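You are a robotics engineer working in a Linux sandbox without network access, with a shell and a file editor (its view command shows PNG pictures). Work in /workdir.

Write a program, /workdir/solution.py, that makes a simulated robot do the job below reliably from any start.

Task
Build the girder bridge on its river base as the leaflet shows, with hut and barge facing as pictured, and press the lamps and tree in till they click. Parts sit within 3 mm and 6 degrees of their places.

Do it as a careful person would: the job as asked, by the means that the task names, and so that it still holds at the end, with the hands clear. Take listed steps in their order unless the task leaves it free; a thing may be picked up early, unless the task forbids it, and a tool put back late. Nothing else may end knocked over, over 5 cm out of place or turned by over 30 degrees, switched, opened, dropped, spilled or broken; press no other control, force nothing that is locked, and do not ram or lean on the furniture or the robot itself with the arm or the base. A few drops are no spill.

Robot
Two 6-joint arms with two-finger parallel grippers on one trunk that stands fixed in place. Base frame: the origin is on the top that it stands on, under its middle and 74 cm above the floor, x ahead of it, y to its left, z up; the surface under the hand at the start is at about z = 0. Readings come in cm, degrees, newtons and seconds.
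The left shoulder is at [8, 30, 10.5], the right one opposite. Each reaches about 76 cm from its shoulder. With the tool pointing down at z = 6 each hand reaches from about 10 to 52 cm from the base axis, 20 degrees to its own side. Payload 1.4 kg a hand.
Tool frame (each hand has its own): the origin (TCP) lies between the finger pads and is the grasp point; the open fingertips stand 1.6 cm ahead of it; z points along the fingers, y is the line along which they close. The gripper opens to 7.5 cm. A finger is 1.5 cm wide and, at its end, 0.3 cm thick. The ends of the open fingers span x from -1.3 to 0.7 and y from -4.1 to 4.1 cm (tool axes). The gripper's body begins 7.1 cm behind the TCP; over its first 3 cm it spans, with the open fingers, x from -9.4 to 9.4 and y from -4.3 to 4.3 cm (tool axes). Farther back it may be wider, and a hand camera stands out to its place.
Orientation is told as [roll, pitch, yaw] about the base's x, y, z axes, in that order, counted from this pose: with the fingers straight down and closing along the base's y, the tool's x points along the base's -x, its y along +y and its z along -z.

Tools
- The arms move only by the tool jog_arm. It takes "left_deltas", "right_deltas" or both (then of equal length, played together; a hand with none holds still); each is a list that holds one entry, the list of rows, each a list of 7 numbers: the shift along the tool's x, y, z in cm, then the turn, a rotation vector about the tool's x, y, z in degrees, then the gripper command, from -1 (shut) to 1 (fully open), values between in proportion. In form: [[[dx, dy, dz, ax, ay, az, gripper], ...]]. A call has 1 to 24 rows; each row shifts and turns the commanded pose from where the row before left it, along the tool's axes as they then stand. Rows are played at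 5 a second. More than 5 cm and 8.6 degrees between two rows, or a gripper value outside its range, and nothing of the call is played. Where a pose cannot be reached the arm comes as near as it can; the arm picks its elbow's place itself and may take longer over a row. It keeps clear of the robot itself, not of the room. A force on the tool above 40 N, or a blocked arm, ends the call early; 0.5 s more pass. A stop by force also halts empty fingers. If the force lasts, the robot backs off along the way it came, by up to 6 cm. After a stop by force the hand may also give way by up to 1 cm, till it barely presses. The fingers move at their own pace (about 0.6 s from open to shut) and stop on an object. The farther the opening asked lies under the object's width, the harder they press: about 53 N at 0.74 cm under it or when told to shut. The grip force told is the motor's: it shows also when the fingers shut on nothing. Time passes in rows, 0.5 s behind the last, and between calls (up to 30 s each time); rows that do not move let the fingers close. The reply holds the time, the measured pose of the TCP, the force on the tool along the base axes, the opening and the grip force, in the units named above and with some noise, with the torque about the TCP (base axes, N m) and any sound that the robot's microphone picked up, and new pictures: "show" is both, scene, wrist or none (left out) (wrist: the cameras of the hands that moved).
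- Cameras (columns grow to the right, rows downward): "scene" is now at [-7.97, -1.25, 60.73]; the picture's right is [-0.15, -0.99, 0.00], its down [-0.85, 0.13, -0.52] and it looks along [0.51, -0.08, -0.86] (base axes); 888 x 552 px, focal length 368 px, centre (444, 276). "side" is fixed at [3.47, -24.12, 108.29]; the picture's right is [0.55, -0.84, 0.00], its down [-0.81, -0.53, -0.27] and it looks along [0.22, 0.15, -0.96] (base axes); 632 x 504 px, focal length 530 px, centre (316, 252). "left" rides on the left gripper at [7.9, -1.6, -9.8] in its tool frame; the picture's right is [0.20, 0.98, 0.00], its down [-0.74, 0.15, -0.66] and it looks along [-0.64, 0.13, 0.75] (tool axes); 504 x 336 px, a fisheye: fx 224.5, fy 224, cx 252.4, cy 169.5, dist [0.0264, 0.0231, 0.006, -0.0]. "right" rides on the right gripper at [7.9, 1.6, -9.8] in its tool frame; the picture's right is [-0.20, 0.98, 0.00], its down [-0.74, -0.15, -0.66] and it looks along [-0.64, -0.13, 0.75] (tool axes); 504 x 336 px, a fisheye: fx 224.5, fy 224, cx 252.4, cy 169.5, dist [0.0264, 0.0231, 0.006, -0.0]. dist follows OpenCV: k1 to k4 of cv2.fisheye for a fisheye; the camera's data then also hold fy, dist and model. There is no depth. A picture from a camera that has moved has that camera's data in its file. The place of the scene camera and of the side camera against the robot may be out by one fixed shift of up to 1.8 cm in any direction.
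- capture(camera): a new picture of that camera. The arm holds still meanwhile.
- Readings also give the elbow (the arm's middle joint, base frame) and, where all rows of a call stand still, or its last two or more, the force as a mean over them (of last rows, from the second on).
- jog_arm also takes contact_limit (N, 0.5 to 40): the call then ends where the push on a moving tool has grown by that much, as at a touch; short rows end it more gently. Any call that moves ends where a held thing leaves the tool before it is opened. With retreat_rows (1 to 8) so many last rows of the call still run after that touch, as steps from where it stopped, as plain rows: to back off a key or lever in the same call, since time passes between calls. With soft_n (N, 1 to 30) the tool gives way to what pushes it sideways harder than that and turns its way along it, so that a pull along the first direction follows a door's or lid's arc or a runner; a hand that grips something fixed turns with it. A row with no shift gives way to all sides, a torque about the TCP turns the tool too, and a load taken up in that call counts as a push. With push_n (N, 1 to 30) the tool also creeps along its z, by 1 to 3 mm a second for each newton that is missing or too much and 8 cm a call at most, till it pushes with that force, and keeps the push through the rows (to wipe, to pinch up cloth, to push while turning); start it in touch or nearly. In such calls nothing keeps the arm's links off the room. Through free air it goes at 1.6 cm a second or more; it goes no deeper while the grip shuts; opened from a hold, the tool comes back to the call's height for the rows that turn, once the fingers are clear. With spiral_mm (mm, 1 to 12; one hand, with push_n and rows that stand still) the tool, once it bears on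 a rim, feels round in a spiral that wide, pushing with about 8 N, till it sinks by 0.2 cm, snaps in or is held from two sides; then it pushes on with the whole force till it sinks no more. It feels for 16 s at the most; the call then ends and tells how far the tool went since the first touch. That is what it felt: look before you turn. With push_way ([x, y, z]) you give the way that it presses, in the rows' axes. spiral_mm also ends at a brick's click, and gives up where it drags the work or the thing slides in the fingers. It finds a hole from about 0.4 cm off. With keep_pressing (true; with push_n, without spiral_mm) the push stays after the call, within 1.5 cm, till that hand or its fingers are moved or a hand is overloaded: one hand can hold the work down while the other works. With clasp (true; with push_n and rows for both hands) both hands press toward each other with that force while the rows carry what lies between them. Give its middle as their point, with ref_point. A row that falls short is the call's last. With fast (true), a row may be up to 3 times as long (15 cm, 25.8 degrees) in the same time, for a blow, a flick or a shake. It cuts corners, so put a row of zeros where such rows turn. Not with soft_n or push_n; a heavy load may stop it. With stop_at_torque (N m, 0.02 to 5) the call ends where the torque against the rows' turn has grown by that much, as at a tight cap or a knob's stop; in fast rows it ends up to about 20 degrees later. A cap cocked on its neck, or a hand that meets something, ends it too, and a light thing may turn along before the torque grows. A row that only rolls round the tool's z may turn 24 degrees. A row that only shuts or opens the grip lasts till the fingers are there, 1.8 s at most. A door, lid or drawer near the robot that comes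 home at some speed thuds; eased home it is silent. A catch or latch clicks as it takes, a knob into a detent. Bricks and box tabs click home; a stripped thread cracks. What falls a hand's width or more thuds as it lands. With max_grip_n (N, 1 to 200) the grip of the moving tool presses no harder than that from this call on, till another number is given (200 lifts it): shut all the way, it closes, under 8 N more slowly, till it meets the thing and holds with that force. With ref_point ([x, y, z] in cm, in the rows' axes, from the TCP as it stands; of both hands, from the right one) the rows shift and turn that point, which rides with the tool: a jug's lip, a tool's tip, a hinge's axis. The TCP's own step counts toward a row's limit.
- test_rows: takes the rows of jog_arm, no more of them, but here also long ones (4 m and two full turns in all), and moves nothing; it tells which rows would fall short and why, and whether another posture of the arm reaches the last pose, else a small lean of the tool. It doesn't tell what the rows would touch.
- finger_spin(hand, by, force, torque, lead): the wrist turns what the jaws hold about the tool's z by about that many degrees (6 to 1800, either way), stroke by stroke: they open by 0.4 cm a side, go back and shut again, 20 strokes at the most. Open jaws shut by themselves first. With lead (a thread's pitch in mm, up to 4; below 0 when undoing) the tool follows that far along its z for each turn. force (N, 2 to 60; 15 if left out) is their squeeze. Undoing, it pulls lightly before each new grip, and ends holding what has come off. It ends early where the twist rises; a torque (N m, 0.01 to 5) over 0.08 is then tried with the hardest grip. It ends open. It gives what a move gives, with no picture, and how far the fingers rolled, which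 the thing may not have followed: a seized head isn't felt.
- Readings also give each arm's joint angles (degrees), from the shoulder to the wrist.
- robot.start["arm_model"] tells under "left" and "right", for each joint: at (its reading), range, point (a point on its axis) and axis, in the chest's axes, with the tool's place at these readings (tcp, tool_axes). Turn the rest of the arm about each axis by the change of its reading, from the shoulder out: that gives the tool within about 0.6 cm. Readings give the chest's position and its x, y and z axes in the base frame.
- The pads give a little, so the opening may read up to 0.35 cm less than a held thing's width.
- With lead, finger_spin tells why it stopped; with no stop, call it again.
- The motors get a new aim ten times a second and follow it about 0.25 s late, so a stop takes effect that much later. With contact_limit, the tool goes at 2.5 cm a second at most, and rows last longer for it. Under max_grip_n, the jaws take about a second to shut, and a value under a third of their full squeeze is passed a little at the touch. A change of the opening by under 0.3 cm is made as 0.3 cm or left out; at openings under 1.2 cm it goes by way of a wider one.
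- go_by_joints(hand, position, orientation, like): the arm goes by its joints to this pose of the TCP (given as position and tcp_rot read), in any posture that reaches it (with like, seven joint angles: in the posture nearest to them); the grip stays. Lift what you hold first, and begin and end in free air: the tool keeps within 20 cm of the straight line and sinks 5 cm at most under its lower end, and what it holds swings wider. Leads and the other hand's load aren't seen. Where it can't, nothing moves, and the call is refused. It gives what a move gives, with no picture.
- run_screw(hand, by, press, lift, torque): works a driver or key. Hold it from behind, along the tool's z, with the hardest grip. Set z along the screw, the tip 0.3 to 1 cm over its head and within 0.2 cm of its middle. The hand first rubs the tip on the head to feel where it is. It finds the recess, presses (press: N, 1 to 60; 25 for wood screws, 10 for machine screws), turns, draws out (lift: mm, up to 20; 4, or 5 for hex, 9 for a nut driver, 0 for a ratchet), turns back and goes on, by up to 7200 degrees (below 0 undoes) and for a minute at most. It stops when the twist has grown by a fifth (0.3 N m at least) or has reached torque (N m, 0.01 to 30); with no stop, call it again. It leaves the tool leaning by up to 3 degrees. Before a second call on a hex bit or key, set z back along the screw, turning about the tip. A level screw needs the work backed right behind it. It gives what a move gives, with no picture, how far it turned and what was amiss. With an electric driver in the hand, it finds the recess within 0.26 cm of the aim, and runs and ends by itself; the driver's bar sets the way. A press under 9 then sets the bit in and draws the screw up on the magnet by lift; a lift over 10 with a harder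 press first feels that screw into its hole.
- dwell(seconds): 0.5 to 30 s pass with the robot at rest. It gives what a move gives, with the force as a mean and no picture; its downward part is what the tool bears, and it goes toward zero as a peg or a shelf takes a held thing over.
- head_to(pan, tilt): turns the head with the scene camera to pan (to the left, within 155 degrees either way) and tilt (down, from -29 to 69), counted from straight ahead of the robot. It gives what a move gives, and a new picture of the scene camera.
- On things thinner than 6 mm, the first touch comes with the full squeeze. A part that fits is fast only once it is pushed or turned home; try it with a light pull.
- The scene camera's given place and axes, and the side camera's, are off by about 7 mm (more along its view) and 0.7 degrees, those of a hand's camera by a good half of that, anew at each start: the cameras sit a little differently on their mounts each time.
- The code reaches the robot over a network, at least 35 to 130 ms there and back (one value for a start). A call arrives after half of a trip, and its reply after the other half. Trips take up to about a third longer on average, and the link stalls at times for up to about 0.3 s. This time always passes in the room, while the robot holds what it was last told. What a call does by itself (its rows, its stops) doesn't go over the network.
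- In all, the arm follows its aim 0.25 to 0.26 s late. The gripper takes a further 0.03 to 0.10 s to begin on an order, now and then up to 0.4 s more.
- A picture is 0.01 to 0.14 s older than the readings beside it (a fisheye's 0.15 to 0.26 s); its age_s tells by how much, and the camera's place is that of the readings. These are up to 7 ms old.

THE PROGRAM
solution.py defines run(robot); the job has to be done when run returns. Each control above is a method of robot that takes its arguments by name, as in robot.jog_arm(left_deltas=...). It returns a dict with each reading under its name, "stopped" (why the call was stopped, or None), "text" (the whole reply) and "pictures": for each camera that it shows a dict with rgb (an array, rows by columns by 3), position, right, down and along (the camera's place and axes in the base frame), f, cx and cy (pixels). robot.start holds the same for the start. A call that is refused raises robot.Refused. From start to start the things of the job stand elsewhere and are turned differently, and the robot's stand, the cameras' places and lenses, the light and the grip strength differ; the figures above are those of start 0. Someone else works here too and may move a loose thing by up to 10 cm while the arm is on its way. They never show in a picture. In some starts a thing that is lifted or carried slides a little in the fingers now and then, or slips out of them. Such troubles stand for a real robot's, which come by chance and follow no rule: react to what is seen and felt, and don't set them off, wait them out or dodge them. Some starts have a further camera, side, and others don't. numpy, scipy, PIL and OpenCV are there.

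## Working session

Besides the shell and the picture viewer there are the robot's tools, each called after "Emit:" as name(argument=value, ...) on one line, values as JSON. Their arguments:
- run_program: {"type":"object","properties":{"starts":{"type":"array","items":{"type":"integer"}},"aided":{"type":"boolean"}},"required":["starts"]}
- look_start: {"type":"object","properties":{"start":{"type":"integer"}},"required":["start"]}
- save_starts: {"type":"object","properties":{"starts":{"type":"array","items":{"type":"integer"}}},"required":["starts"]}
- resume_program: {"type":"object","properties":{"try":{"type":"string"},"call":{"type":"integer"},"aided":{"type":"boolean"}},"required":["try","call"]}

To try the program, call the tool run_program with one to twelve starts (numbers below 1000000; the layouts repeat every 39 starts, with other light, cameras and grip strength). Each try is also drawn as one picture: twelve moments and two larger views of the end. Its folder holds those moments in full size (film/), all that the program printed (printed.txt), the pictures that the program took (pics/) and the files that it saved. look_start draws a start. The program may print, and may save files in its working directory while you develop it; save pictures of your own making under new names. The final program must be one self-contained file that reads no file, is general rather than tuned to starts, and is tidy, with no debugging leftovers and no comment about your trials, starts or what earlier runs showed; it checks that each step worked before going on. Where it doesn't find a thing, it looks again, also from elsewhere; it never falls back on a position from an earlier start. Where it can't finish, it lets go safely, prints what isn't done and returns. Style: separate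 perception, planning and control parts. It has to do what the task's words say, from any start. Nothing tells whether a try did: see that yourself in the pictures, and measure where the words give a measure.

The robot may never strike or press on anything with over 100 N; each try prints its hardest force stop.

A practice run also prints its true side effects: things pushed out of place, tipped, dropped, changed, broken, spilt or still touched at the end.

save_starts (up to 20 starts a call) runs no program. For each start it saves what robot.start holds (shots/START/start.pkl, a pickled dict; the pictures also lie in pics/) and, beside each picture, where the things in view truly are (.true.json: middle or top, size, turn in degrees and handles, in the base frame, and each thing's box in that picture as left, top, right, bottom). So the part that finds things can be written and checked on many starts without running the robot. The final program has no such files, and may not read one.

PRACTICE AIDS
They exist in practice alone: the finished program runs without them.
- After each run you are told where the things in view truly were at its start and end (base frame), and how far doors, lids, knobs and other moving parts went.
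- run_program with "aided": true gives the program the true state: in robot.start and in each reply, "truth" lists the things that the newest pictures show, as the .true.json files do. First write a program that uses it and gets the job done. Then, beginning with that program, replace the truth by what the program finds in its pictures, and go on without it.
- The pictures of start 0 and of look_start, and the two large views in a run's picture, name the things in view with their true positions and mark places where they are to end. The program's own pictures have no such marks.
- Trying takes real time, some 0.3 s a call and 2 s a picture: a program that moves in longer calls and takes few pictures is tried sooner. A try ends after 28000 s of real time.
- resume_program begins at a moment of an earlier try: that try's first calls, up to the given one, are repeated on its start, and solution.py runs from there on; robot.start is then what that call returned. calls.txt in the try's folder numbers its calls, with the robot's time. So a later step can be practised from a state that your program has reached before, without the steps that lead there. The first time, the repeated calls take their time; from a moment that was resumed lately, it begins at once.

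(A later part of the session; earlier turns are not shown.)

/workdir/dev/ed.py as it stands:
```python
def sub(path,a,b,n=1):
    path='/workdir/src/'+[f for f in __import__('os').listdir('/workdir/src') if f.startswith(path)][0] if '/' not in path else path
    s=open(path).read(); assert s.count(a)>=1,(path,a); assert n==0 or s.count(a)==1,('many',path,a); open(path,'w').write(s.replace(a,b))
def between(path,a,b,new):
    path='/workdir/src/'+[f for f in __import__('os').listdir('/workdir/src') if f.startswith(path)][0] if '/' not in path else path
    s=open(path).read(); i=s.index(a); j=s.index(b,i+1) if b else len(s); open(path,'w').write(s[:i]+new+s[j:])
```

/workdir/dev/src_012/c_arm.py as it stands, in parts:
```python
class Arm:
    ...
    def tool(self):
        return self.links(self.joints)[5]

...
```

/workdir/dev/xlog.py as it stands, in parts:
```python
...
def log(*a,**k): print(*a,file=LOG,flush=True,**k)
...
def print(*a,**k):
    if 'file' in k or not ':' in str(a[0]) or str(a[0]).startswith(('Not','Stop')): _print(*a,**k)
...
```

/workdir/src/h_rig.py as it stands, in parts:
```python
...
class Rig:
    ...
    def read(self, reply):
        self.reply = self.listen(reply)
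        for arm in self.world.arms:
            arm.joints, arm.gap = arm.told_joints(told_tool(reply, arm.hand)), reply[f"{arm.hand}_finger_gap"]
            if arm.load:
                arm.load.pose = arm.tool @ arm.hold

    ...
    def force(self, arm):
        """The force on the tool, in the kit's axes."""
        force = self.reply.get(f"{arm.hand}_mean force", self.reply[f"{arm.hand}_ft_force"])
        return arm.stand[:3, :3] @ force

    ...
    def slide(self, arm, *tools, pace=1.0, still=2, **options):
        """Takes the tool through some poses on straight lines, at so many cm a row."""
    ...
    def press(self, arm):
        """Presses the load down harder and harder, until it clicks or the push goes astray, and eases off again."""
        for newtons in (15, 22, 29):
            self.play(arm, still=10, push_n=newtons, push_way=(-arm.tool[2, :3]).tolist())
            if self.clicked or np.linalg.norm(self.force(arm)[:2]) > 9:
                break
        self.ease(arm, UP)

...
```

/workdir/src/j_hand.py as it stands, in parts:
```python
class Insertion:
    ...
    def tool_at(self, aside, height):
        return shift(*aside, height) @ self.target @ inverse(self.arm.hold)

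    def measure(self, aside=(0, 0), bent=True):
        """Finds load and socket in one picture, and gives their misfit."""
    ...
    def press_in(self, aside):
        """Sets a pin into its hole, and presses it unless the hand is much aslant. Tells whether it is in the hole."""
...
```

Emit:
run_program(starts=[99,57,50,92,83,56])

```text
start 99: the program ran to its end; ended at 934 s after 328 calls; force stops 0; side effects: none; picture: runs/013_start99/film.png
truly, at the start (base frame, cm): stone abutment middle [60.5, -39.9, 4.4], turned 138.0 degrees; pier footing middle [28.7, -42.1, 2.2], turned 9.0 degrees; brick pier middle [18.2, -49.6, 2.9], turned 174.0 degrees; stone abutment middle [28.0, -60.4, 2.6], turned 88.0 degrees; pier footing middle [41.4, -54.5, 1.8], turned -171.0 degrees; brick pier middle [24.3, -50.7, 3.8], turned 22.0 degrees; track deck middle [18.3, 6.1, 1.3], turned 39.0 degrees; straight girder middle [25.7, 25.2, 2.5], turned -90.0 degrees; straight girder middle [37.1, 25.2, 2.5], turned -90.0 degrees; track deck middle [26.4, -7.6, 1.6], turned 25.0 degrees; bowed girder middle [29.5, 25.2, 3.1], turned -90.0 degrees; bowed girder middle [40.9, 25.2, 3.1], turned -90.0 degrees; track deck middle [24.6, -29.5, 1.6], turned -45.0 degrees; straight girder middle [33.3, 25.2, 2.5], turned -90.0 degrees; straight girder middle [44.7, 25.2, 2.5], turned -90.0 degrees; lineside hut middle [44.1, 38.2, 2.1], turned -60.0 degrees
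truly, at the end (base frame, cm): stone abutment middle [60.5, -39.9, 4.4], turned 138.0 degrees; pier footing middle [28.7, -42.1, 2.2], turned 9.0 degrees; brick pier middle [18.2, -49.6, 2.9], turned 174.0 degrees; stone abutment middle [28.0, -60.4, 2.6], turned 88.0 degrees; pier footing middle [41.4, -54.5, 1.8], turned -171.0 degrees; brick pier middle [24.3, -50.7, 3.8], turned 22.0 degrees; track deck middle [18.3, 6.1, 1.3], turned 39.0 degrees; straight girder middle [25.7, 25.2, 2.5], turned -90.0 degrees; straight girder middle [37.1, 25.2, 2.5], turned -90.0 degrees; track deck middle [26.4, -7.6, 1.6], turned 25.0 degrees; bowed girder middle [29.5, 25.2, 3.1], turned -90.0 degrees; bowed girder middle [40.9, 25.2, 3.1], turned -90.0 degrees; track deck middle [24.6, -29.5, 1.6], turned -45.0 degrees; straight girder middle [33.3, 25.2, 2.5], turned -90.0 degrees; straight girder middle [44.7, 25.2, 2.5], turned -90.0 degrees; lineside hut middle [44.1, 38.2, 2.1], turned -60.0 degrees
Not done: tree

start 57: the program ran to its end; ended at 859 s after 355 calls; force stops 0; side effects: none; picture: runs/013_start57/film.png
truly, at the start (base frame, cm): stone abutment middle [50.7, -40.4, 5.3], turned -101.0 degrees; pier footing middle [28.1, -49.6, 2.2], turned 16.0 degrees; brick pier middle [12.6, -43.8, 1.2], turned 155.0 degrees; stone abutment middle [34.4, -41.2, 5.3], turned -176.0 degrees; pier footing middle [29.5, -27.9, 2.2], turned -153.0 degrees; brick pier middle [15.8, -55.2, 2.9], turned -43.0 degrees; track deck middle [10.0, -3.6, 0.7], turned 79.0 degrees; straight girder middle [25.7, 20.2, 2.5], turned -90.0 degrees; straight girder middle [37.1, 20.2, 2.5], turned -90.0 degrees; track deck middle [27.4, -19.7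, 1.6], turned -178.0 degrees; bowed girder middle [29.5, 20.2, 3.1], turned -90.0 degrees; bowed girder middle [40.9, 20.2, 3.1], turned -90.0 degrees; track deck middle [22.3, -30.3, 1.6], turned 85.0 degrees; straight girder middle [33.3, 20.2, 2.5], turned -90.0 degrees; straight girder middle [44.7, 20.2, 2.5], turned -90.0 degrees; lineside hut middle [29.0, -0.4, 3.0], turned -17.0 degrees
truly, at the end (base frame, cm): stone abutment middle [50.7, -40.4, 5.3], turned -101.0 degrees; pier footing middle [28.1, -49.6, 2.2], turned 16.0 degrees; brick pier middle [12.6, -43.8, 1.2], turned 155.0 degrees; stone abutment middle [34.4, -41.2, 5.3], turned -176.0 degrees; pier footing middle [29.5, -27.9, 2.2], turned -153.0 degrees; brick pier middle [15.8, -55.2, 2.9], turned -43.0 degrees; track deck middle [10.0, -3.6, 0.7], turned 79.0 degrees; straight girder middle [25.7, 20.2, 2.5], turned -90.0 degrees; straight girder middle [37.1, 20.2, 2.5], turned -90.0 degrees; track deck middle [27.4, -19.7, 1.6], turned -178.0 degrees; bowed girder middle [29.5, 20.2, 3.1], turned -90.0 degrees; bowed girder middle [40.9, 20.2, 3.1], turned -90.0 degrees; track deck middle [22.3, -30.3, 1.6], turned 85.0 degrees; straight girder middle [33.3, 20.2, 2.5], turned -90.0 degrees; straight girder middle [44.7, 20.2, 2.5], turned -90.0 degrees; lineside hut middle [29.0, -0.4, 3.0], turned -17.0 degrees
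The bridge is built.

start 50: the program ran to its end; ended at 751 s after 296 calls; force stops 0; side effects: none; picture: runs/013_start50/film.png
truly, at the start (base frame, cm): stone abutment middle [33.7, -22.4, 5.3], turned 33.0 degrees; pier footing middle [17.0, -36.2, 1.3], turned 178.0 degrees; brick pier middle [24.4, -26.3, 3.8], turned -18.0 degrees; stone abutment middle [50.9, -40.6, 4.8], turned -16.0 degrees; pier footing middle [36.1, -40.1, 1.3], turned 90.0 degrees; brick pier middle [17.4, -12.6, 1.2], turned 163.0 degrees; track deck middle [29.7, 11.1, 1.6], turned 87.0 degrees; straight girder middle [25.7, 40.2, 2.5], turned -90.0 degrees; straight girder middle [37.1, 40.2, 2.5], turned -90.0 degrees; track deck middle [16.4, 12.1, 1.2], turned -156.0 degrees; bowed girder middle [29.5, 40.2, 3.1], turned -90.0 degrees; bowed girder middle [40.9, 40.2, 3.1], turned -90.0 degrees; track deck middle [26.4, -2.8, 1.6], turned 138.0 degrees; straight girder middle [33.3, 40.2, 2.5], turned -90.0 degrees; straight girder middle [44.7, 40.2, 2.5], turned -90.0 degrees; lineside hut middle [64.3, 32.9, 2.1], turned 151.0 degrees
truly, at the end (base frame, cm): stone abutment middle [33.7, -22.4, 5.3], turned 33.0 degrees; pier footing middle [17.0, -36.2, 1.3], turned 178.0 degrees; brick pier middle [24.4, -26.3, 3.8], turned -18.0 degrees; stone abutment middle [51.0, -40.6, 4.8], turned -16.0 degrees; pier footing middle [36.1, -40.1, 1.3], turned 90.0 degrees; brick pier middle [17.4, -12.6, 1.2], turned 163.0 degrees; track deck middle [29.7, 11.1, 1.6], turned 87.0 degrees; straight girder middle [25.7, 40.2, 2.5], turned -90.0 degrees; straight girder middle [37.1, 40.2, 2.5], turned -90.0 degrees; track deck middle [16.4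, 12.1, 1.2], turned -156.0 degrees; bowed girder middle [29.5, 40.2, 3.1], turned -90.0 degrees; bowed girder middle [40.9, 40.2, 3.1], turned -90.0 degrees; track deck middle [45.5, -28.5, 1.6], turned -168.0 degrees; straight girder middle [33.3, 40.2, 2.5], turned -90.0 degrees; straight girder middle [44.7, 40.2, 2.5], turned -90.0 degrees; lineside hut middle [64.3, 32.9, 2.1], turned 151.0 degrees
The bridge is built.

start 92: the program ran to its end; ended at 961 s after 353 calls; force stops 0; side effects: none; picture: runs/013_start92/film.png
truly, at the start (base frame, cm): stone abutment middle [26.5, -43.5, 5.3], turned 72.0 degrees; pier footing middle [18.2, -50.6, 1.3], turned 23.0 degrees; brick pier middle [35.2, -61.4, 2.9], turned 133.0 degrees; stone abutment middle [39.2, -52.0, 5.3], turned 112.0 degrees; pier footing middle [53.3, -56.6, 1.9], turned 53.0 degrees; brick pier middle [14.2, -34.7, 2.9], turned -62.0 degrees; track deck middle [13.4, -3.1, 0.7], turned -24.0 degrees; straight girder middle [25.7, 20.2, 2.5], turned -90.0 degrees; straight girder middle [37.1, 20.2, 2.5], turned -90.0 degrees; track deck middle [27.3, -13.1, 1.6], turned -117.0 degrees; bowed girder middle [29.5, 20.2, 3.1], turned -90.0 degrees; bowed girder middle [40.9, 20.2, 3.1], turned -90.0 degrees; track deck middle [23.0, -32.3, 1.6], turned 99.0 degrees; straight girder middle [33.3, 20.2, 2.5], turned -90.0 degrees; straight girder middle [44.7, 20.2, 2.5], turned -90.0 degrees; lineside hut middle [28.6, 4.8, 3.0], turned 147.0 degrees
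truly, at the end (base frame, cm): stone abutment middle [26.5, -43.5, 5.3], turned 72.0 degrees; pier footing middle [18.2, -50.6, 1.3], turned 23.0 degrees; brick pier middle [35.2, -61.4, 2.9], turned 133.0 degrees; stone abutment middle [39.2, -52.0, 5.3], turned 112.0 degrees; pier footing middle [53.4, -56.6, 1.9], turned 53.0 degrees; brick pier middle [14.2, -34.7, 2.9], turned -62.0 degrees; track deck middle [13.4, -3.1, 0.7], turned -24.0 degrees; straight girder middle [25.7, 20.2, 2.5], turned -90.0 degrees; straight girder middle [37.1, 20.2, 2.5], turned -90.0 degrees; track deck middle [27.3, -13.1, 1.6], turned -117.0 degrees; bowed girder middle [29.5, 20.2, 3.1], turned -90.0 degrees; bowed girder middle [40.9, 20.2, 3.1], turned -90.0 degrees; track deck middle [23.0, -32.3, 1.6], turned 99.0 degrees; straight girder middle [33.3, 20.2, 2.5], turned -90.0 degrees; straight girder middle [44.7, 20.2, 2.5], turned -90.0 degrees; lineside hut middle [28.6, 4.8, 3.0], turned 147.0 degrees
Not done: right lamp, tree

start 83: the program ran to its end; ended at 972 s after 308 calls; force stops 0; side effects: none; picture: runs/013_start83/film.png
truly, at the start (base frame, cm): stone abutment middle [51.4, -1.5, 5.3], turned -81.0 degrees; pier footing middle [36.5, -0.1, 2.2], turned 64.0 degrees; brick pier middle [17.4, -19.4, 1.2], turned -10.0 degrees; stone abutment middle [33.5, -11.5, 5.3], turned -122.0 degrees; pier footing middle [44.6, -20.4, 1.3], turned 47.0 degrees; brick pier middle [48.0, -10.5, 3.8], turned -111.0 degrees; track deck middle [7.1, 51.2, 0.7], turned 99.0 degrees; straight girder middle [25.7, 60.2, 2.5], turned -90.0 degrees; straight girder middle [37.1, 60.2, 2.5], turned -90.0 degrees; track deck middle [24.9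, 40.6, 1.6], turned 33.0 degrees; bowed girder middle [29.5, 60.2, 3.1], turned -90.0 degrees; bowed girder middle [40.9, 60.2, 3.1], turned -90.0 degrees; track deck middle [21.7, -5.0, 1.6], turned 168.0 degrees; straight girder middle [33.3, 60.2, 2.5], turned -90.0 degrees; straight girder middle [44.7, 60.2, 2.5], turned -90.0 degrees; lineside hut middle [27.9, 28.3, 3.0], turned 103.0 degrees
truly, at the end (base frame, cm): stone abutment middle [51.4, -1.5, 5.3], turned -81.0 degrees; pier footing middle [36.5, -0.1, 2.2], turned 64.0 degrees; brick pier middle [17.4, -19.4, 1.2], turned -10.0 degrees; stone abutment middle [33.5, -11.5, 5.3], turned -122.0 degrees; pier footing middle [44.6, -20.4, 1.3], turned 47.0 degrees; brick pier middle [48.0, -10.5, 3.8], turned -111.0 degrees; track deck middle [7.1, 51.2, 0.7], turned 99.0 degrees; straight girder middle [25.7, 60.2, 2.5], turned -90.0 degrees; straight girder middle [37.1, 60.2, 2.5], turned -90.0 degrees; track deck middle [24.9, 40.6, 1.6], turned 33.0 degrees; bowed girder middle [29.5, 60.2, 3.1], turned -90.0 degrees; bowed girder middle [40.9, 60.2, 3.1], turned -90.0 degrees; track deck middle [21.7, -5.0, 1.6], turned 168.0 degrees; straight girder middle [33.3, 60.2, 2.5], turned -90.0 degrees; straight girder middle [44.7, 60.2, 2.5], turned -90.0 degrees; lineside hut middle [27.9, 28.3, 3.0], turned 103.0 degrees
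Not done: right lamp, tree

start 56: the program ran to its end; ended at 714 s after 301 calls; force stops 0; side effects: none; picture: runs/013_start56/film.png
truly, at the start (base frame, cm): stone abutment middle [31.7, -9.8, 5.3], turned -73.0 degrees; pier footing middle [24.8, -5.1, 2.2], turned 171.0 degrees; brick pier middle [41.1, 2.4, 3.8], turned 39.0 degrees; stone abutment middle [12.0, -11.2, 4.7], turned 122.0 degrees; pier footing middle [53.4, 3.6, 1.3], turned 47.0 degrees; brick pier middle [40.4, -8.3, 3.8], turned 31.0 degrees; track deck middle [5.5, 48.4, 0.7], turned 69.0 degrees; straight girder middle [20.7, 65.2, 2.5], turned -90.0 degrees; straight girder middle [32.1, 65.2, 2.5], turned -90.0 degrees; track deck middle [21.7, 30.0, 1.6], turned -90.0 degrees; bowed girder middle [24.5, 65.2, 3.1], turned -90.0 degrees; bowed girder middle [35.9, 65.2, 3.1], turned -90.0 degrees; track deck middle [18.3, 12.8, 1.6], turned 42.0 degrees; straight girder middle [28.3, 65.2, 2.5], turned -90.0 degrees; straight girder middle [39.7, 65.2, 2.5], turned -90.0 degrees; lineside hut middle [44.7, 55.6, 3.0], turned -90.0 degrees
truly, at the end (base frame, cm): stone abutment middle [31.7, -9.8, 5.3], turned -73.0 degrees; pier footing middle [24.8, -5.1, 2.2], turned 171.0 degrees; brick pier middle [41.1, 2.4, 3.8], turned 39.0 degrees; stone abutment middle [12.0, -11.2, 4.7], turned 122.0 degrees; pier footing middle [53.4, 3.6, 1.3], turned 47.0 degrees; brick pier middle [40.4, -8.3, 3.8], turned 31.0 degrees; track deck middle [5.5, 48.4, 0.7], turned 69.0 degrees; straight girder middle [20.7, 65.2, 2.5], turned -90.0 degrees; straight girder middle [32.1, 65.2, 2.5], turned -90.0 degrees; track deck middle [21.7, 30.0, 1.6], turned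 -90.0 degrees; bowed girder middle [24.5, 65.2, 3.1], turned -90.0 degrees; bowed girder middle [35.9, 65.2, 3.1], turned -90.0 degrees; track deck middle [18.3, 12.8, 1.6], turned 42.0 degrees; straight girder middle [28.3, 65.2, 2.5], turned -90.0 degrees; straight girder middle [39.7, 65.2, 2.5], turned -90.0 degrees; lineside hut middle [13.0, 76.5, 2.1], turned -6.0 degrees
The bridge is built.
```

```bash
cd /workdir; for s in 99 57 50; do echo "== $s"; grep -h "^PLAN\|SETBACK\|heard: \(snap\|pop\)" runs/013_start$s/log.txt | sed 's/  */ /g; s/miss \[[^]]*\]//; s/push_n push_way//; s/SETBACK/!/' | cut -c1-140; done
```

```text
== 99
PLAN left lamp lamp [-16.1 25.4 4.6] t2 2.7 l(t2 w1.4) l(t0 w1.4) t=574
 ! forced drop lamp [-9.3 12.3 18.4] t12
 ! the lamp has left the fingers
PLAN left lamp lamp [-10.9 25.6 4.5] t1 3.8 l(t1 w1.4) l(t0 w1.4) t=650
 696.8 l 0  miss F [-1. -1. 14.] gap 1.25 NOTE heard: snap
PLAN right lamp lamp [-14.3 12.3 1.5] t91 14.6 r(t21 w0.8) r(t70 w0.8) t=709
 ! forced drop lamp [-6.2 -4.6 11. ] t50
 ! the lamp has left the fingers
PLAN right lamp lamp [-11.3 -4.6 1.4] t93 16.4 r(t23 w1.4) r*(t90 w1.4) l*(t87 w0.8) l(t50 w0.8) t=792
 917.5 r 0  miss F [-1. 2. 15.] gap 1.23 NOTE heard: snap
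 ! cap
 ! cap
== 57
PLAN left lamp lamp [-11.1 25.5 4.7] t1 2.1 l(t1 w1.4) l(t0 w1.4) t=207
 ! forced drop lamp [-10. 25. 27.5] t26
 ! the lamp has left the fingers
PLAN left lamp lamp [-15.8 25.5 4.7] t2 2.9 r(t8 w1.4) r(t10 w1.4) t=247
 303.6 r 0  miss F [-3. 3. 15.] gap 1.25 NOTE heard: snap
PLAN right lamp lamp [-7.2 25.4 2.2] t91 13.7 l(t1 w1.4) l*(t58 w1.4) r*(t45 w0.8) r(t10 w0.8) t=314
 ! forced drop lamp [-11.4 20.4 10.8] t74
 ! the lamp has left the fingers
PLAN right lamp lamp [-11.1 20.4 1.5] t92 12.6 l(t2 w1.4) l*(t57 w1.4) r*(t77 w0.8) r(t10 w0.8) t=360
 ! the lamp does not rest where it was put
PLAN right lamp lamp [-1. -7.3 3.1] t96 19.8 r(t44 w1.4) r*(t36 w1.4) l*(t56 w0.8) l(t50 w0.8) t=534
 665.4 r 0  miss F [-1. 2. 15.] gap 1.22 NOTE heard: snap
PLAN tree tree [24.2 28.2 4.3] t0 23.6 l(t40 w3.2) l*(t92 w3.2) r*(t46 w1.4) r(t26 w1.4) l(t26 w1.4) l*(t63 w1.4) r*(t84 w3.2) r(t30 w3.2) t
 845.8 r 0  miss F [-4. 1. 16.] gap 2.78 NOTE heard: snap
== 50
PLAN left lamp lamp [-10.9 25.6 4.6] t0 2.1 l(t0 w1.4) l(t0 w1.4) t=289
 ! forced drop lamp [-12.7 20. 17.3] t12
 ! the lamp has left the fingers
PLAN left lamp lamp [-15.9 25.5 4.5] t0 3.5 l(t0 w1.4) l(t0 w1.4) t=336
 376.5 l 0  miss F [ 0. 2. 15.] gap 1.25 NOTE heard: snap
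PLAN right lamp lamp [-9.1 19.8 2.3] t75 12.6 l(t5 w1.4) l*(t56 w1.4) r*(t44 w0.8) r(t10 w0.8) t=385
 ! forced drop lamp [-13.6 4. 17.8] t43
 ! the lamp has left the fingers
PLAN None deck [-15.6 -7.8 1.7] t1 5.2 r(t1 w5.8) r(t0 w5.8) t=458
PLAN right lamp lamp [-22.6 -3.7 0.6] t93 26.2 l(t3 w0.8) l*(t88 w0.8) r*(t93 w1.4) r*(t56 w1.4) l*(t79 w0.8) l(t20 w0.8) t=505
 648.0 l 0  miss F [-0. 0. 13.] gap 0.77 NOTE heard: snap
PLAN tree tree [-23.7 43.5 4.1] t1 1.6 l(t30 w3.2) l(t30 w3.2) t=658
 722.4 l 0  miss F [-12. -1. 21.] gap 2.77 NOTE heard: snap
```

```bash
cd /workdir; cat > dev/pe.sh <<'EOF'
#!/bin/bash
r=$1; shift
for s in "$@"; do echo "== $s"; grep -h "^PLAN\|SETBACK\|heard: \(snap\|pop\)" /workdir/runs/${r}_start$s/log.txt | grep -v "has left the fingers" | sed 's/  */ /g; s/miss \[[^]]*\]//; s/push_n push_way//; s/SETBACK/!/; s/miss//; s/NOTE heard://; s/ girder//g' | cut -c1-130; done
EOF
chmod +x dev/pe.sh; dev/pe.sh 013 92 83 56; grep -c APPRAISE runs/013_start*/log.txt
```

```text
== 92
PLAN left lamp lamp [-11. 25.4 4.7] t1 3.6 r(t11 w1.4) r(t10 w1.4) t=492
 ! forced drop lamp [-10.7 23.4 13.9] t4
PLAN left lamp lamp [-16. 25.4 4.6] t1 4.9 l(t21 w1.4) l(t20 w1.4) t=595
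 642.3 l 0   F [-6. -3. 14.] gap 1.25  snap
PLAN right lamp lamp [-8.8 19.2 1.5] t92 14.5 l(t18 w1.4) l*(t62 w1.4) r*(t53 w0.8) r(t10 w0.8) t=655
 ! forced drop lamp [-9. 19.4 7.1] t90
PLAN right lamp lamp [-9.1 19.1 1.5] t94 14.5 l(t6 w1.4) l*(t102 w1.4) r*(t68 w0.8) r(t0 w0.8) t=701
 ! the lamp does not rest where it was put
PLAN right lamp lamp [ -3.9 -16.2 3.3] t91 15.2 r(t9 w1.4) r*(t35 w1.4) l*(t85 w0.8) l(t50 w0.8) t=861
 ! cap
 ! cap
== 83
PLAN left lamp lamp [-15.9 25.6 4.6] t0 3.1 l(t0 w1.4) l(t0 w1.4) t=532
 ! forced drop lamp [-10.9 22.1 18.2] t3
PLAN left lamp lamp [-10.8 22.1 4.5] t0 1.7 l(t0 w1.4) l(t0 w1.4) t=575
 617.8 l 0   F [-0. 3. 15.] gap 1.22  snap
PLAN right lamp lamp [-10.9 25.6 4.6] t1 2.7 l(t1 w1.4) l(t0 w1.4) t=627
 ! forced drop lamp [-8.7 3.9 35.4] t41
 ! the part is not to be found
 ! cap
 ! cap
== 56
PLAN left lamp lamp [-15.9 25.5 4.7] t0 2.1 l(t0 w1.4) l(t0 w1.4) t=214
 ! forced drop lamp [-5.3 12.2 13.1] t0
PLAN left lamp lamp [-5.2 12.4 6.3] t0 3.0 l(t20 w1.4) l(t20 w1.4) t=263
 295.1 l 0   F [ 0. -0. 15.] gap 1.22  snap
PLAN right lamp lamp [-10.9 25.5 4.6] t0 2.4 l(t0 w1.4) l(t0 w1.4) t=302
 ! forced drop lamp [-2.7 14.6 21.8] t18
PLAN None hut [ 7.7 25.7 3. ] t1 3.2 l(t20 w3.7) l(t20 w3.7) t=353
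PLAN None barge [-12.3 14.2 2.4] t1 2.9 l(t1 w2.2) l(t0 w2.2) t=409
PLAN right lamp lamp [-1.7 24.4 1.6] t93 16.2 l(t15 w1.4) l*(t81 w1.4) r*(t64 w0.8) r(t40 w0.8) t=468
 596.8 l 0   F [-2. 4. 15.] gap 1.23  snap
PLAN tree tree [19.3 36.6 1.4] t105 14.1 l(t57 w1.4) l*(t47 w1.4) r*(t84 w3.2) r(t30 w3.2) t=604
 693.8 r 0   F [-2. -1. 14.] gap 2.76  snap
runs/013_start50/log.txt:35
runs/013_start56/log.txt:33
runs/013_start57/log.txt:30
runs/013_start83/log.txt:55
runs/013_start92/log.txt:52
runs/013_start99/log.txt:61
```

```bash
cd /workdir; for d in runs/012_* runs/013_*; do echo -n "${d#runs/}:$(grep -m1 '^PLAN' $d/log.txt | sed 's/.*t=//') "; done; echo; for s in 57 92; do n=$(grep -n "does not rest" runs/013_start$s/log.txt | head -1 | cut -d: -f1); head -$n runs/013_start$s/log.txt | grep "^   [0-9]\|misfit" | sed 's/  */ /g' | cut -c1-150 | tail -13; echo; done
```

```text
012_start42:275 012_start46:234 012_start48:150 012_start50:247 012_start57:186 012_start80:242 012_start83:442 012_start88:208 012_start92:209 012_start99:395 013_start50:289 013_start56:214 013_start57:207 013_start83:532 013_start92:492 013_start99:574 
 437.3 r 11 fast miss [-1.19 -0.71 1.23] F [0. 0. 1.] gap 0.64
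 441.1 r 13 miss [ 0.22 1.42 -1.21] F [-1. -1. 1.] gap 0.64
 misfit [ 1. 10.65 10.68] [-0.53 1. 10.66] [-0.39 -0.16 0. ]
 443.3 r 5 miss [-0.81 0.9 5.4 ] F [ 1. -3. 12.] gap 0.64
 misfit [1.41 3.62 3.66] [-0.08 1.41 3.64] [-0.11 0.55 0. ]
 446.2 r 0 push_n push_way miss F [-1. -4. 15.] gap 0.64
 448.8 r 0 push_n push_way miss F [-2. -5. 22.] gap 0.64
 451.3 r 0 push_n push_way miss F [-2. -6. 27.] gap 0.64
 453.3 r 4 miss [ 2.16 3.46 -4.35] F [-2. 0. 9.] gap 0.64
 454.6 r 1 miss [-0.1 -0.96 -1.89] F [-2. 2. 4.] gap 0.64
 misfit [17.23 1.39 1.74] [13.9 17.23 1.57] [ 1.72 4.69 -0. ]
 456.5 r 0 miss F [-0. 0. 2.] gap 1.73
 458.3 r 4 miss [-1.75 0.88 -1.89] F [ 0. 1. -1.] gap 1.73

 791.7 r 5 miss [-0.64 0.52 0.47] F [1. 1. 1.] gap 0.72
 misfit [ 0.53 11.53 11.54] [-0.41 -0.53 11.53] [0.08 0.07 0. ]
 794.3 r 6 miss [-0.69 1.23 5.99] F [ 1. 2. 13.] gap 0.72
 misfit [0.15 4.33 4.36] [0.06 0.15 4.34] [-0.1 -0.35 -0. ]
 797.7 r 0 push_n push_way miss F [-0. 2. 15.] gap 0.72
 800.4 r 0 push_n push_way miss F [-1. 3. 22.] gap 0.72
 803.0 r 0 push_n push_way miss F [-2. 3. 28.] gap 0.72
 805.0 r 4 miss [ 3.27 -1.04 -2.88] F [-2. 2. 21.] gap 0.73
 806.9 r 3 miss [ 0.82 -0.11 -4.98] F [-2. -1. 7.] gap 0.73
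 808.3 r 1 miss [ 0.12 -0.21 -1.65] F [-3. -1. 4.] gap 0.73
 misfit [0.51 4.09 4.63] [0.5 0.15 4.36] [ 0.88 -7.62 0. ]
 810.5 r 0 miss F [-1. -1. 2.] gap 1.73
 812.3 r 4 miss [-0.54 -0.11 -1.47] F [-1. 0. -1.] gap 1.73
```

View /workdir/runs/013_start83/film.png

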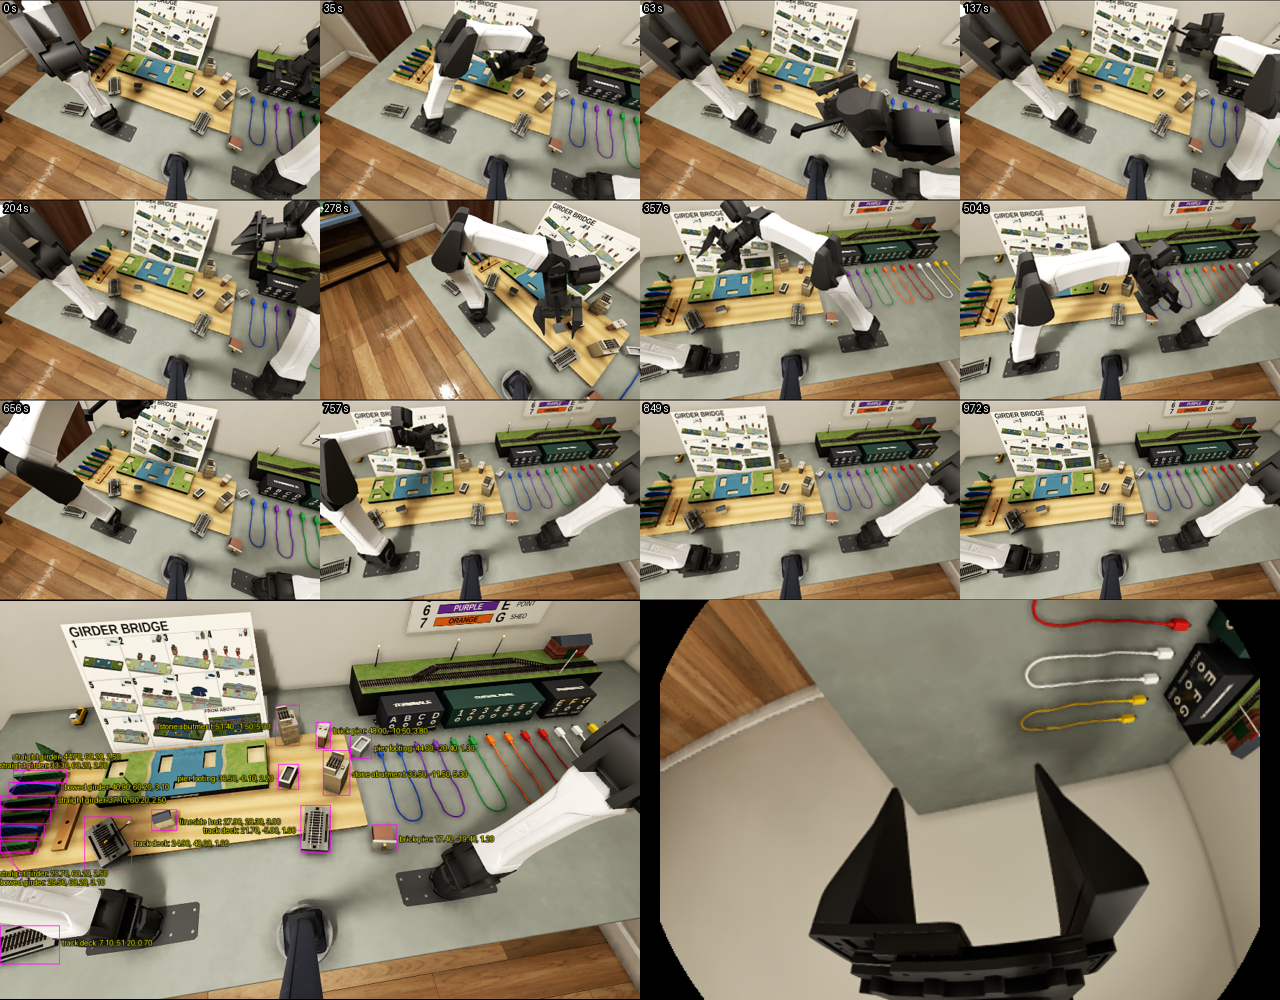

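```bash
cd /workdir; python - <<'EOF'
import glob,re
for d in sorted(glob.glob('runs/01[23]_start*')):
    L=[l for l in open(d+'/log.txt').read().split('\n') if re.match(r'   \d|PLAN|  misfit',l)];out=[];k=''
    for i,l in enumerate(L[:-3]):
        if l.startswith('PLAN'): k='l' if 'lamp' in l else 't' if 'tree' in l else ''
        if k and 'misfit' in l and 'misfit' in L[i-2] and 'push_n' not in L[i-1]:
            m=[float(x) for x in re.findall(r'-?\d+\.?\d*',l)];v=re.findall(r'\[(.*?)\]',L[i-1])
            if m[1]<8.5 and len(v)>1:
                nxt=' '.join(L[i+1:i+4]);out.append('%s%.0f/%.0f/%.0f/%sN%s'%(k.upper() if 'gap 0.' in L[i-1] else k,m[0],m[1],float(v[0].split()[2]),v[1].split()[2].strip('.'),'+' if 'snap' in nxt else '-' if 'push_n' in nxt else '?'))
    print(d[-11:-8],d[-2:],*out)
EOF
```

```text
012 42 l1/1/2/8N+ l1/1/2/9N+ t0/3/4/7N+
012 46 l0/0/2/8N+ l1/3/3/7N+ t0/3/4/5N+
012 48 l0/1/1/7N+ l0/-0/2/6N+ t1/3/4/10N+
012 50 l1/-1/1/3N+ l0/1/2/4N+ t1/2/3/3N-
012 57 l1/0/2/4N+ l0/1/2/7N+ t1/3/4/5N+
012 80 l1/1/2/8N+ l1/2/2/8N+ t1/3/4/10N+
012 83 l1/2/3/10N+ l0/1/2/6N+ t1/3/4/7N+
012 88 l1/1/2/6N+ l0/1/2/5N+ t0/1/2/10N+
012 92 l0/1/2/1N- l9/6/-7/-8N? l6/7/-5/-10N? l2/6/6/8N? l4/6/6/9N? l2/6/6/9N? l1/0/1/4N- l1/1/1/3N- l2/1/3/6N+ t1/2/4/8N+
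012 99 l1/0/1/7N+ l0/-0/2/4N+ t2/5/5/3N- t10/7/-4/11N? t9/7/-4/12N? t3/7/-4/11N? t2/6/-4/8N? t6/7/-4/4N? t3/8/9/6N? t4/7/7/3N? t8/8/8/4N? t4/2/3/1N- t6/7/-4/7N? t3/7/-4/6N? t1/7/-4/3N? t1/7/7/6N? t2/6/7/8N? t1/7/7/8N? t3/6/6/2N? t2/8/-3/0N? t3/6/5/3N? t4/6/6/1N? t2/6/6/8N? t2/7/-3/-1N? t0/3/4/4N-
013 50 l0/1/2/8N+ L0/0/1/3N+ t1/2/3/4N+
013 56 l1/1/2/10N+ L0/-0/1/0N? L1/-0/1/0N? t1/1/2/2N+
013 57 l1/0/2/3N+ L1/4/5/12N- L5/7/6/4N? L0/1/1/2N? L0/1/1/3N? t1/1/2/10N+
013 83 l0/0/2/8N+
013 92 l1/1/1/3N+ L0/4/6/13N- L0/1/1/3N? L0/1/1/3N?
013 99 l1/1/2/6N+ L1/-3/-0/0N? L1/-0/1/-1N?
```

```bash
cd /workdir/dev; cat > e1.py <<'EOF'
from ed import *
between('j_','    def press_in(','class Handler','''    def press_in(self, aside):
        """Sets a pin into its hole, and presses it if it is held low and from above. Tells whether it is in."""
        def is_in(low_enough):
            beside, lowest, _ = self.measure()
            return beside < 0.5 and lowest + 0.015 * self.rig.force(self.arm)[2] < low_enough

        self.rig.slide(self.arm, self.tool_at(aside, -0.15), pace=0.25)
        if not (self.rig.clicked or is_in(0.5)):
            return False
        if self.arm.tool[2, 2] < -0.8 and self.arm.tool[2, 3] - self.target[2, 3] < 4.8:
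            self.rig.press(self.arm)
        else:
            self.rig.slide(self.arm, self.tool_at((0, 0), -0.15), pace=0.25)
        return self.rig.clicked or is_in(0.42)


''')
EOF
python e1.py; cd ..; for s in 92 99 83; do echo "== $s"; sed '/^PLAN/q' runs/013_start$s/log.txt | grep "picture\|FOUND\|APPRAISE" | sed 's/  */ /g; s/ picture \([0-9]*\) \(.\).*/#\1\2/; s/ APPRAISE \(.\) \(...\) -> \(...\)[a-z ]*/A\1\3/; s/ FOUND \(...\)[a-z ]*/F\1/; s/trust 0//; s/ lead.*//; s/\.[0-9]\([] ]\)/\1/g; s/ -\?[0-9]* \?\]/]/; s/ q0/ /' | tr '\n' ' ' | sed 's/.*#14/#14/' | cut -c1-2300; echo; done
```

```text
== 92
#14l A1bar[25 38] t0 .63 #15r A1abu[ -2 -37.] t0 .72 #16r A1dec[-28 12.] t1 .62 #17r A1foo[-23 -35] t3 .63 #18r A2hut[-13 20.] t0 .61 #19r Ffoo[-31 -17] t90 .38 #20l A1foo[-31 -15] t85 .32 #21l Ffoo[ -5 -13] t88 .25 #22l A1foo[ -5 -13] t88 .00 #23N Ffoo[-28 -16] t87 .50 #24l A1foo[-30 -15] t89 .30 #25N #26l Ffoo[-10 -22] t86 .38 Ffoo[-30 -16] t89 .28 #27l A1foo[-28 -17] t84 .31 A1foo[ -9 -21] t86 .10 #28l A2foo[-29 -16] t88 .32 #29r #30r #31l #32r Ffoo[ 16 -40] t96 .29 Ffoo[ 25 -22] t83 .42 Ffoo[ 31 -20] t176 .30 #33r A1foo[ 25 -22] t80 .51 A1foo[ 30 -16] t91 .28 #34r A2foo[ 26 -22] t80 .40 #35r A3foo[ 27 -22] t80 .34 #36r A2foo[ 31 -12] t171 .25 #37r A1foo[ 16 -40] t96 .00 #38r Ffoo[-16 -52] t176 .29 #39r A1foo[-16 -52] t177 .00 #40r Ffoo[-36. 16] t90 .35 #41r A1foo[-36 14] t93 .33 #42l A2foo[-36 15] t93 .33 #43r Ffoo[-43 -62] t91 .42 #44r A1foo[-44 -58] t90 .17 #45r Ffoo[ 6 -41] t90 .46 Ffoo[ 10 -43 2.] t84 .40 #46r A1foo[ 6. -40] t90 .07 A1foo[ 9 -43] t87 .29 #47r A2foo[ 9 -43 2.] t87 .35 #48r Ffoo[-19 38] t64 .44 #49r A1foo[-18 37] t64 .00 #50r Ffoo[ 31 -15] t172 .29 Ffoo[ 11 -41] t10 .46 Ffoo[ 17 -20] t175 .28 #51r A1foo[ 11 -41] t13 .56 #52r A2foo[ 11 -41] t12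 .59 

== 99
#14r A1hut[-17 -39] t88 .50 A1abu[-13 -50] t86 .65 #15l A1bar[10. 30] t0 .62 #16l A2hut[ 2 48] t4 .58 #17r A1abu[ 18 -29] t0 .69 #18r A2foo[-21 18.] t82 .11 #19r A2pie[-17 -40] t1 .70 #20r A1bow[ 0 -53] t91 .00 #21r Fpie[-24. -39] t1 .70 Ffoo[ -1. -36] t90 .25 Ffoo[-13. -43] t91 .48 #22r A1pie[-23 -39] t0 .73 A1foo[-14 -45] t89 .30 A1foo[ -1 -36.] t91 .00 #23r A2foo[-16 -46] t92 .34 #24r A2foo[ -1 -35] t90 .02 #25r #26N #27N #28r Ffoo[ 25 -22] t82 .41 Ffoo[ 19 -21] t95 .33 #29r A1foo[ 19. -21] t98 .43 A1foo[ 24 -22] t81 .55 #30r A2foo[ 24 -22] t81 .48 #31r A3foo[ 30 -22] t90 .27 #32r A2foo[ 19 -21] t98 .40 #33r A3foo[ 21 -22] t81 .42 #34l #35r Ffoo[ 1 -32] t96 .60 #36r A1foo[ -1 -29.] t179 .15 #37r Ffoo[ -5 -37] t90 .24 #38r A1foo[ -5 -37] t95 .09 #39r Ffoo[ -0 -44] t10 .73 Ffoo[ 7 -37] t175 .36 Ffoo[-20 -41] t94 .36 Ffoo[-16 -45] t95 .41 #40r A1foo[ 2 -38] t178 .30 A1foo[ 2 -43] t88 .43 #41r A2foo[ -1. -44] t170 .37 #42r A1foo[-19 -41] t90 .28 A1foo[-19 -41] t93 .25 #43r A2foo[-19 -41] t90 .23 #44r A2foo[ 3. -38] t174 .16 #45l Ffoo[-4 27] t162 .34 #46l A1foo[-3 27] t154 .12 #47l #48r #49l #50l Ffoo[ 3 11] t88 .38 #51l A1foo[ 3 11] t89 .09 #52l #53r Ffoo[ -3 -24] t88 .48 Ffoo[ 25 -20] t180 .34 #54r A1foo[ -3 -24] t88 .00 #55r A1foo[ 24 -22] t76 .51 #56r A2foo[ 24 -22] t76 .42 #57r A3foo[ 24 -23] t71 .18 #58r #59r Ffoo[ 8 -29.] t178 .33 Ffoo[-22 -27.] t97 .53 Ffoo[ -2. -43 2.] t96 .32 #60r A1foo[-22 -30] t98 .47 #61r A2foo[-22 -30] t96 .23 #62r A1foo[ 8 -29] t178 .10 A1foo[ -0 -44] t174 .36 #63r A2foo[ -0 -45] t173 .40 #64r A3foo[ -0 -44] t10 .56 

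== 83
#14l A1bar[26 34] t1 .56 #15l A2bar[26 34] t2 .59 #16l A1hut[ -1 -50 2.] t7 .26 A1pie[-24 -44] t85 .75 #17l A1hut[-14 3] t2 .78 #18l A2hut[-14 3] t0 .71 #19r A3hut[-14 3] t0 .70 #20r A4hut[-14 3] t0 .51 #21r A2abu[ -0 -43] t100 .12 #22l Flam[-16 25] t0 .63 Fdec[-35 26] t0 .64 Ffoo[-43 49] t89 .36 #23l A1dec[-35. 26] t1 .55 A1foo[-43 48] t89 .00 #24l A2dec[-35. 26] t1 .56 #25l A1lam[-15 25] t0 .76 #26l A2foo[-44 48] t91 .07 #27l Ffoo[-24 -29] t99 .41 #28l A1abu[-24 -27] t2 .31 #29N Ffoo[-19 -29] t88 .42 Ffoo[ 22 -22] t87 .41 #30l A1abu[-20 -28] t4 .36 #31l A2dec[-20 -30.] t1 .71 #32l A1foo[ 22 -21] t89 .20 #33N Fpie[ 6. -35] t0 .48 Fabu[ -8 -36] t0 .55 Ffoo[ 22 -22] t85 .35 #34l A1abu[ -8 -36] t0 .72 A1pie[ 5 -35] t1 .73 #35l A1foo[ 22 -22] t92 .18 #36r Ffoo[-1 12] t92 .36 #37r A1foo[-2 12] t88 .06 #38l #39r #40r Ffoo[ 31 -17] t175 .28 Ffoo[ 14 -38.] t90 .46 #41r A1foo[ 14 -37] t88 .00 #42r A1foo[ 31 -18] t166 .41 #43r A2foo[ 31 -18] t165 .37 #44l Ffoo[27 17] t92 .40 Ffoo[ 9 35] t93 .49 #45l A1foo[ 9 35] t91 .11 #46l A1foo[31 17] t176 .39 #47l A2foo[31 18] t169 .42 #48l A3foo[31 20.] t179 .36 #49l Ffoo[-22 9] t92 .43 #50l A1foo[-26 5] t92 .20 #51l Ffoo[ 3 23] t89 .47 Ffoo[-11 32] t88 .34 #52l A1foo[ 3 22] t89 .00 #53l A1foo[-11 32] t89 .29 #54l #55r Ffoo[ 3 -45 2.] t86 .38 #56r A1foo[ 2 -45] t1 .73 
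```

```bash
cd /workdir/dev; cat rl.py; sed -n 1,99p ../src/f_find.py | sed -n '/^class Patch/,$p'
```

```text
"""read run logs"""
from sim0 import *
KN={k.name:k for k in KINDS};SN={s.name:s for s in SEATS}
def shots(run):
    f=open(glob.glob(f'/workdir/runs/{run}/log.pkl')[0],'rb');L=[]
    while True:
        try: L.append(pickle.load(f))
        except Exception: return L
def rn(a):
    r,s=a.split('_');return '%03d_start%s'%(int(r),s)
def world_of(d):
    w=World([Arm(h,a['told_mount']) for h,a in zip(HANDS,d['arms'])]);w.place_robot(d['stand']);w.head=d['head'];w.wary=d['wary']
    for n,P,sure,slack,seat in d['parts']:
        p=Part(KN[n],P);p.sure,p.slack,p.seat=sure,slack,SN.get(seat);w.parts.append(p)
    for a,x in zip(w.arms,d['arms']):
        a.__dict__.update(x);a.load=None if x['load'] is None else w.parts[x['load']]
    return w
def pic_of(e):
    p=dict(e['pic']);p['rgb']=cv2.imdecode(np.frombuffer(p['rgb'],np.uint8),1);return p
def restore(e):
    v=View(pic_of(e))
    for k in('pose','kit','doubt','anchored'):
        if k in e: setattr(v,k,e[k])
    return world_of(e['world']),v
def dots(im,v,shape,pose,others,z,off,col):
    e=Edges(v,shape,pose,others,1,900)
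    if e.count:
        for p in (e.pixels-off+.5)*z-.5: cv2.circle(im,tuple((p*16).astype(int)),11,col,-1,cv2.LINE_AA,4)
def crop(v,c,w,h,z):
    off=np.clip(c-np.array([w/2,h/2]),0,np.maximum(v.size-[w,h],0)).astype(int)
    im=v.rgb[off[1]:off[1]+h,off[0]:off[0]+w,::-1];im=(255*(im/255)**.8).astype(np.uint8);return cv2.resize(im,None,fx=z,fy=z,interpolation=cv2.INTER_CUBIC),off
def draw(e,i):
    w,v=restore(e);f=[x for x in e['fits'] if x[0] in KN];f=max(f,key=lambda x:x[2]) if f else None
    if 'z' in i: z=2.4;im,off=crop(v,v.project(apply(f[1],KN[f[0]].shape.centre)) if f else v.middle,210,140,z)
    else: z=1 if v.fisheye else 1.135;im,off=crop(v,v.middle,*v.size,z)
    if 'p' not in i:
        for p in w.parts:
            if f and p.kind.name==f[0] and p is min([q for q in w.parts if q.kind is p.kind],key=lambda q:distance(q.pose[:3,3],f[1][:3,3])): p.pose=f[1];p.hot=1
        for p in w.parts: dots(im,v,p.kind.shape,p.pose if hasattr(p,'hot') else v.kit@p.pose,w.bodies([p]),z,off,(0,0,255) if hasattr(p,'hot') else (0,255,255) if p.sure else (255,255,0))
        dots(im,v,LANDMARKS,v.kit,w.bodies([s for s,_ in LANDMARKS.members]),z,off,(255,0,255))
    return lab(im,f"{i} {f[0]} {f[2]:.2f}" if f else str(i))
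if __name__=='__main__':
    ims=[]
    for a in sys.argv[1:]:
        r,I=a.split(':');L=shots(rn(r))
        for i in I.split(','): ims.append(draw(L[int(i.strip('pz'))],i))
    big=max(i.shape[1] for i in ims)>600
    sheet([cv2.resize(i,(1008,672) if big else (504,336)) for i in ims],'/workdir/v/a.png',1 if len(ims)==1 else 2 if big or len(ims) in(2,4) else 3)
class Patch:
    """How a picture differs from the bare bench, on the rays through a grid of points.

    Only rays that end on plainly coloured ground count; weight is zero for the others.
    """

    SCALE, PLAY = 3.5, 10

    def __init__(self, world, view, points, without=()):
        bodies, pixels = world.bodies(without), view.project(points)
        self.view, self.points, self.bodies = view, points, bodies
        _, owner, paint, normal = cast(bodies, view.eye, unit(points - view.eye).reshape(-1, 3))
        ground = np.array([shape in (TABLE, BOARD, BASE, RACKS) for shape, _ in bodies] + [False])[owner]
        paint = np.where(ground & (normal[:, 2] > 0.9), paint, 0).reshape(points.shape[:2]).astype(np.uint8)
        even = cv2.morphologyEx(paint, cv2.MORPH_GRADIENT, np.ones((3, 3))) == 0
        self.weight = (even & (paint > 0) & view.covers(pixels)).astype(np.float32)
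        spacing = np.median(np.linalg.norm(np.diff(pixels, axis=1), axis=2))
        excess = tones(view.sample(pixels, 0.35 * spacing))
        for number in np.unique(paint[self.weight > 0]):
            nominal = tones(COLOURS[number, 0])
            excess[paint == number] -= np.median([*excess[(paint == number) & (self.weight > 0)], *[nominal] * 9], axis=0)
        self.excess = detail(excess * self.weight[..., None]) * self.weight[..., None]
        self.ground = COLOURS[np.where(paint > 0, paint, PAINT["table"]), 0]

    @classmethod
    def around(cls, world, view, spot, without=()):
        steps = np.arange(-44, 45) / cls.SCALE
        return cls(world, view, apply(facing(view.eye, spot), grid(steps, steps, 0)), without)

    def likeness(self, kind, pose):
        """How much of what the patch shows a part in this pose accounts for, and how closely (up to 1)."""
        image = portrait(kind, pose, self.view.eye, self.points)
        wanted, outline = pattern(image, self.ground), cv2.dilate(image[..., 3], np.ones((7, 7)))
        size = math.sqrt(np.vdot(np.sum(wanted ** 2, axis=2), 0.6 * self.weight + 0.4) + 1)
        amount = np.vdot(wanted, self.excess) / size
        seen = np.vdot(np.sum(self.excess ** 2, axis=2), outline)
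        return amount, amount / math.sqrt(max(seen, 0.3 * size ** 2))

    def guesses(self, kind, count):
        """The likeliest poses of a kind of part near the middle of the patch: score, kind, turn, point on the ray."""
        middle = len(self.points) // 2
        sight = self.points[middle, middle] - self.view.eye
        elevation = round(math.asin(-unit(sight)[2]) / DEG / 10) * 10 * DEG
        poses, images = gallery(kind, elevation, 27 if np.linalg.norm(sight) < 50 else 75)
        ground = self.ground[middle - 8:middle + 9, middle - 8:middle + 9].mean(axis=(0, 1))
        wanted = unit([pattern(image.astype(np.float32), ground).ravel() for image in images]).astype(np.float32)
        stride = 2 if kind.shape.radius > 5 else 1
        half = images.shape[1] // 2 + stride * self.PLAY
        crop = self.excess[middle - half:middle + half + 1, middle - half:middle + half + 1]
        windows = np.lib.stride_tricks.sliding_window_view(crop, (*images.shape[1:3], 3))[::stride, ::stride]
        scores = wanted @ windows.reshape(-1, wanted.shape[1]).T
        rows, columns = middle + stride * (np.array(np.unravel_index(scores.argmax(axis=1), windows.shape[:2])) - self.PLAY)
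        return [(scores[n].max(), kind, turn(2, math.atan2(sight[1], sight[0])) @ poses[n], self.points[rows[n], columns[n]])
                for n in distinct(kind, poses, np.argsort(-scores.max(axis=1))[:30])[:count]]


def distinct(kind, poses, order):
    """Those of the numbered poses that are not turned much like one that comes before them."""
    ranked = poses[order]
    alike = angle_between((ranked[:, None] @ kind.symmetries)[:, None], ranked[:, None]).min(axis=2) < 20 * DEG
    return order[~np.tril(alike, -1).any(axis=1)]


def facing(eye, spot):
    """A frame at the spot that looks away from the eye, with x down and y level."""
    sight = unit(spot - eye)
    return shift(*spot) @ turn(2, math.atan2(sight[1], sight[0])) @ turn(1, math.acos(sight[2]))


def portrait(kind, pose, eye, points):
```

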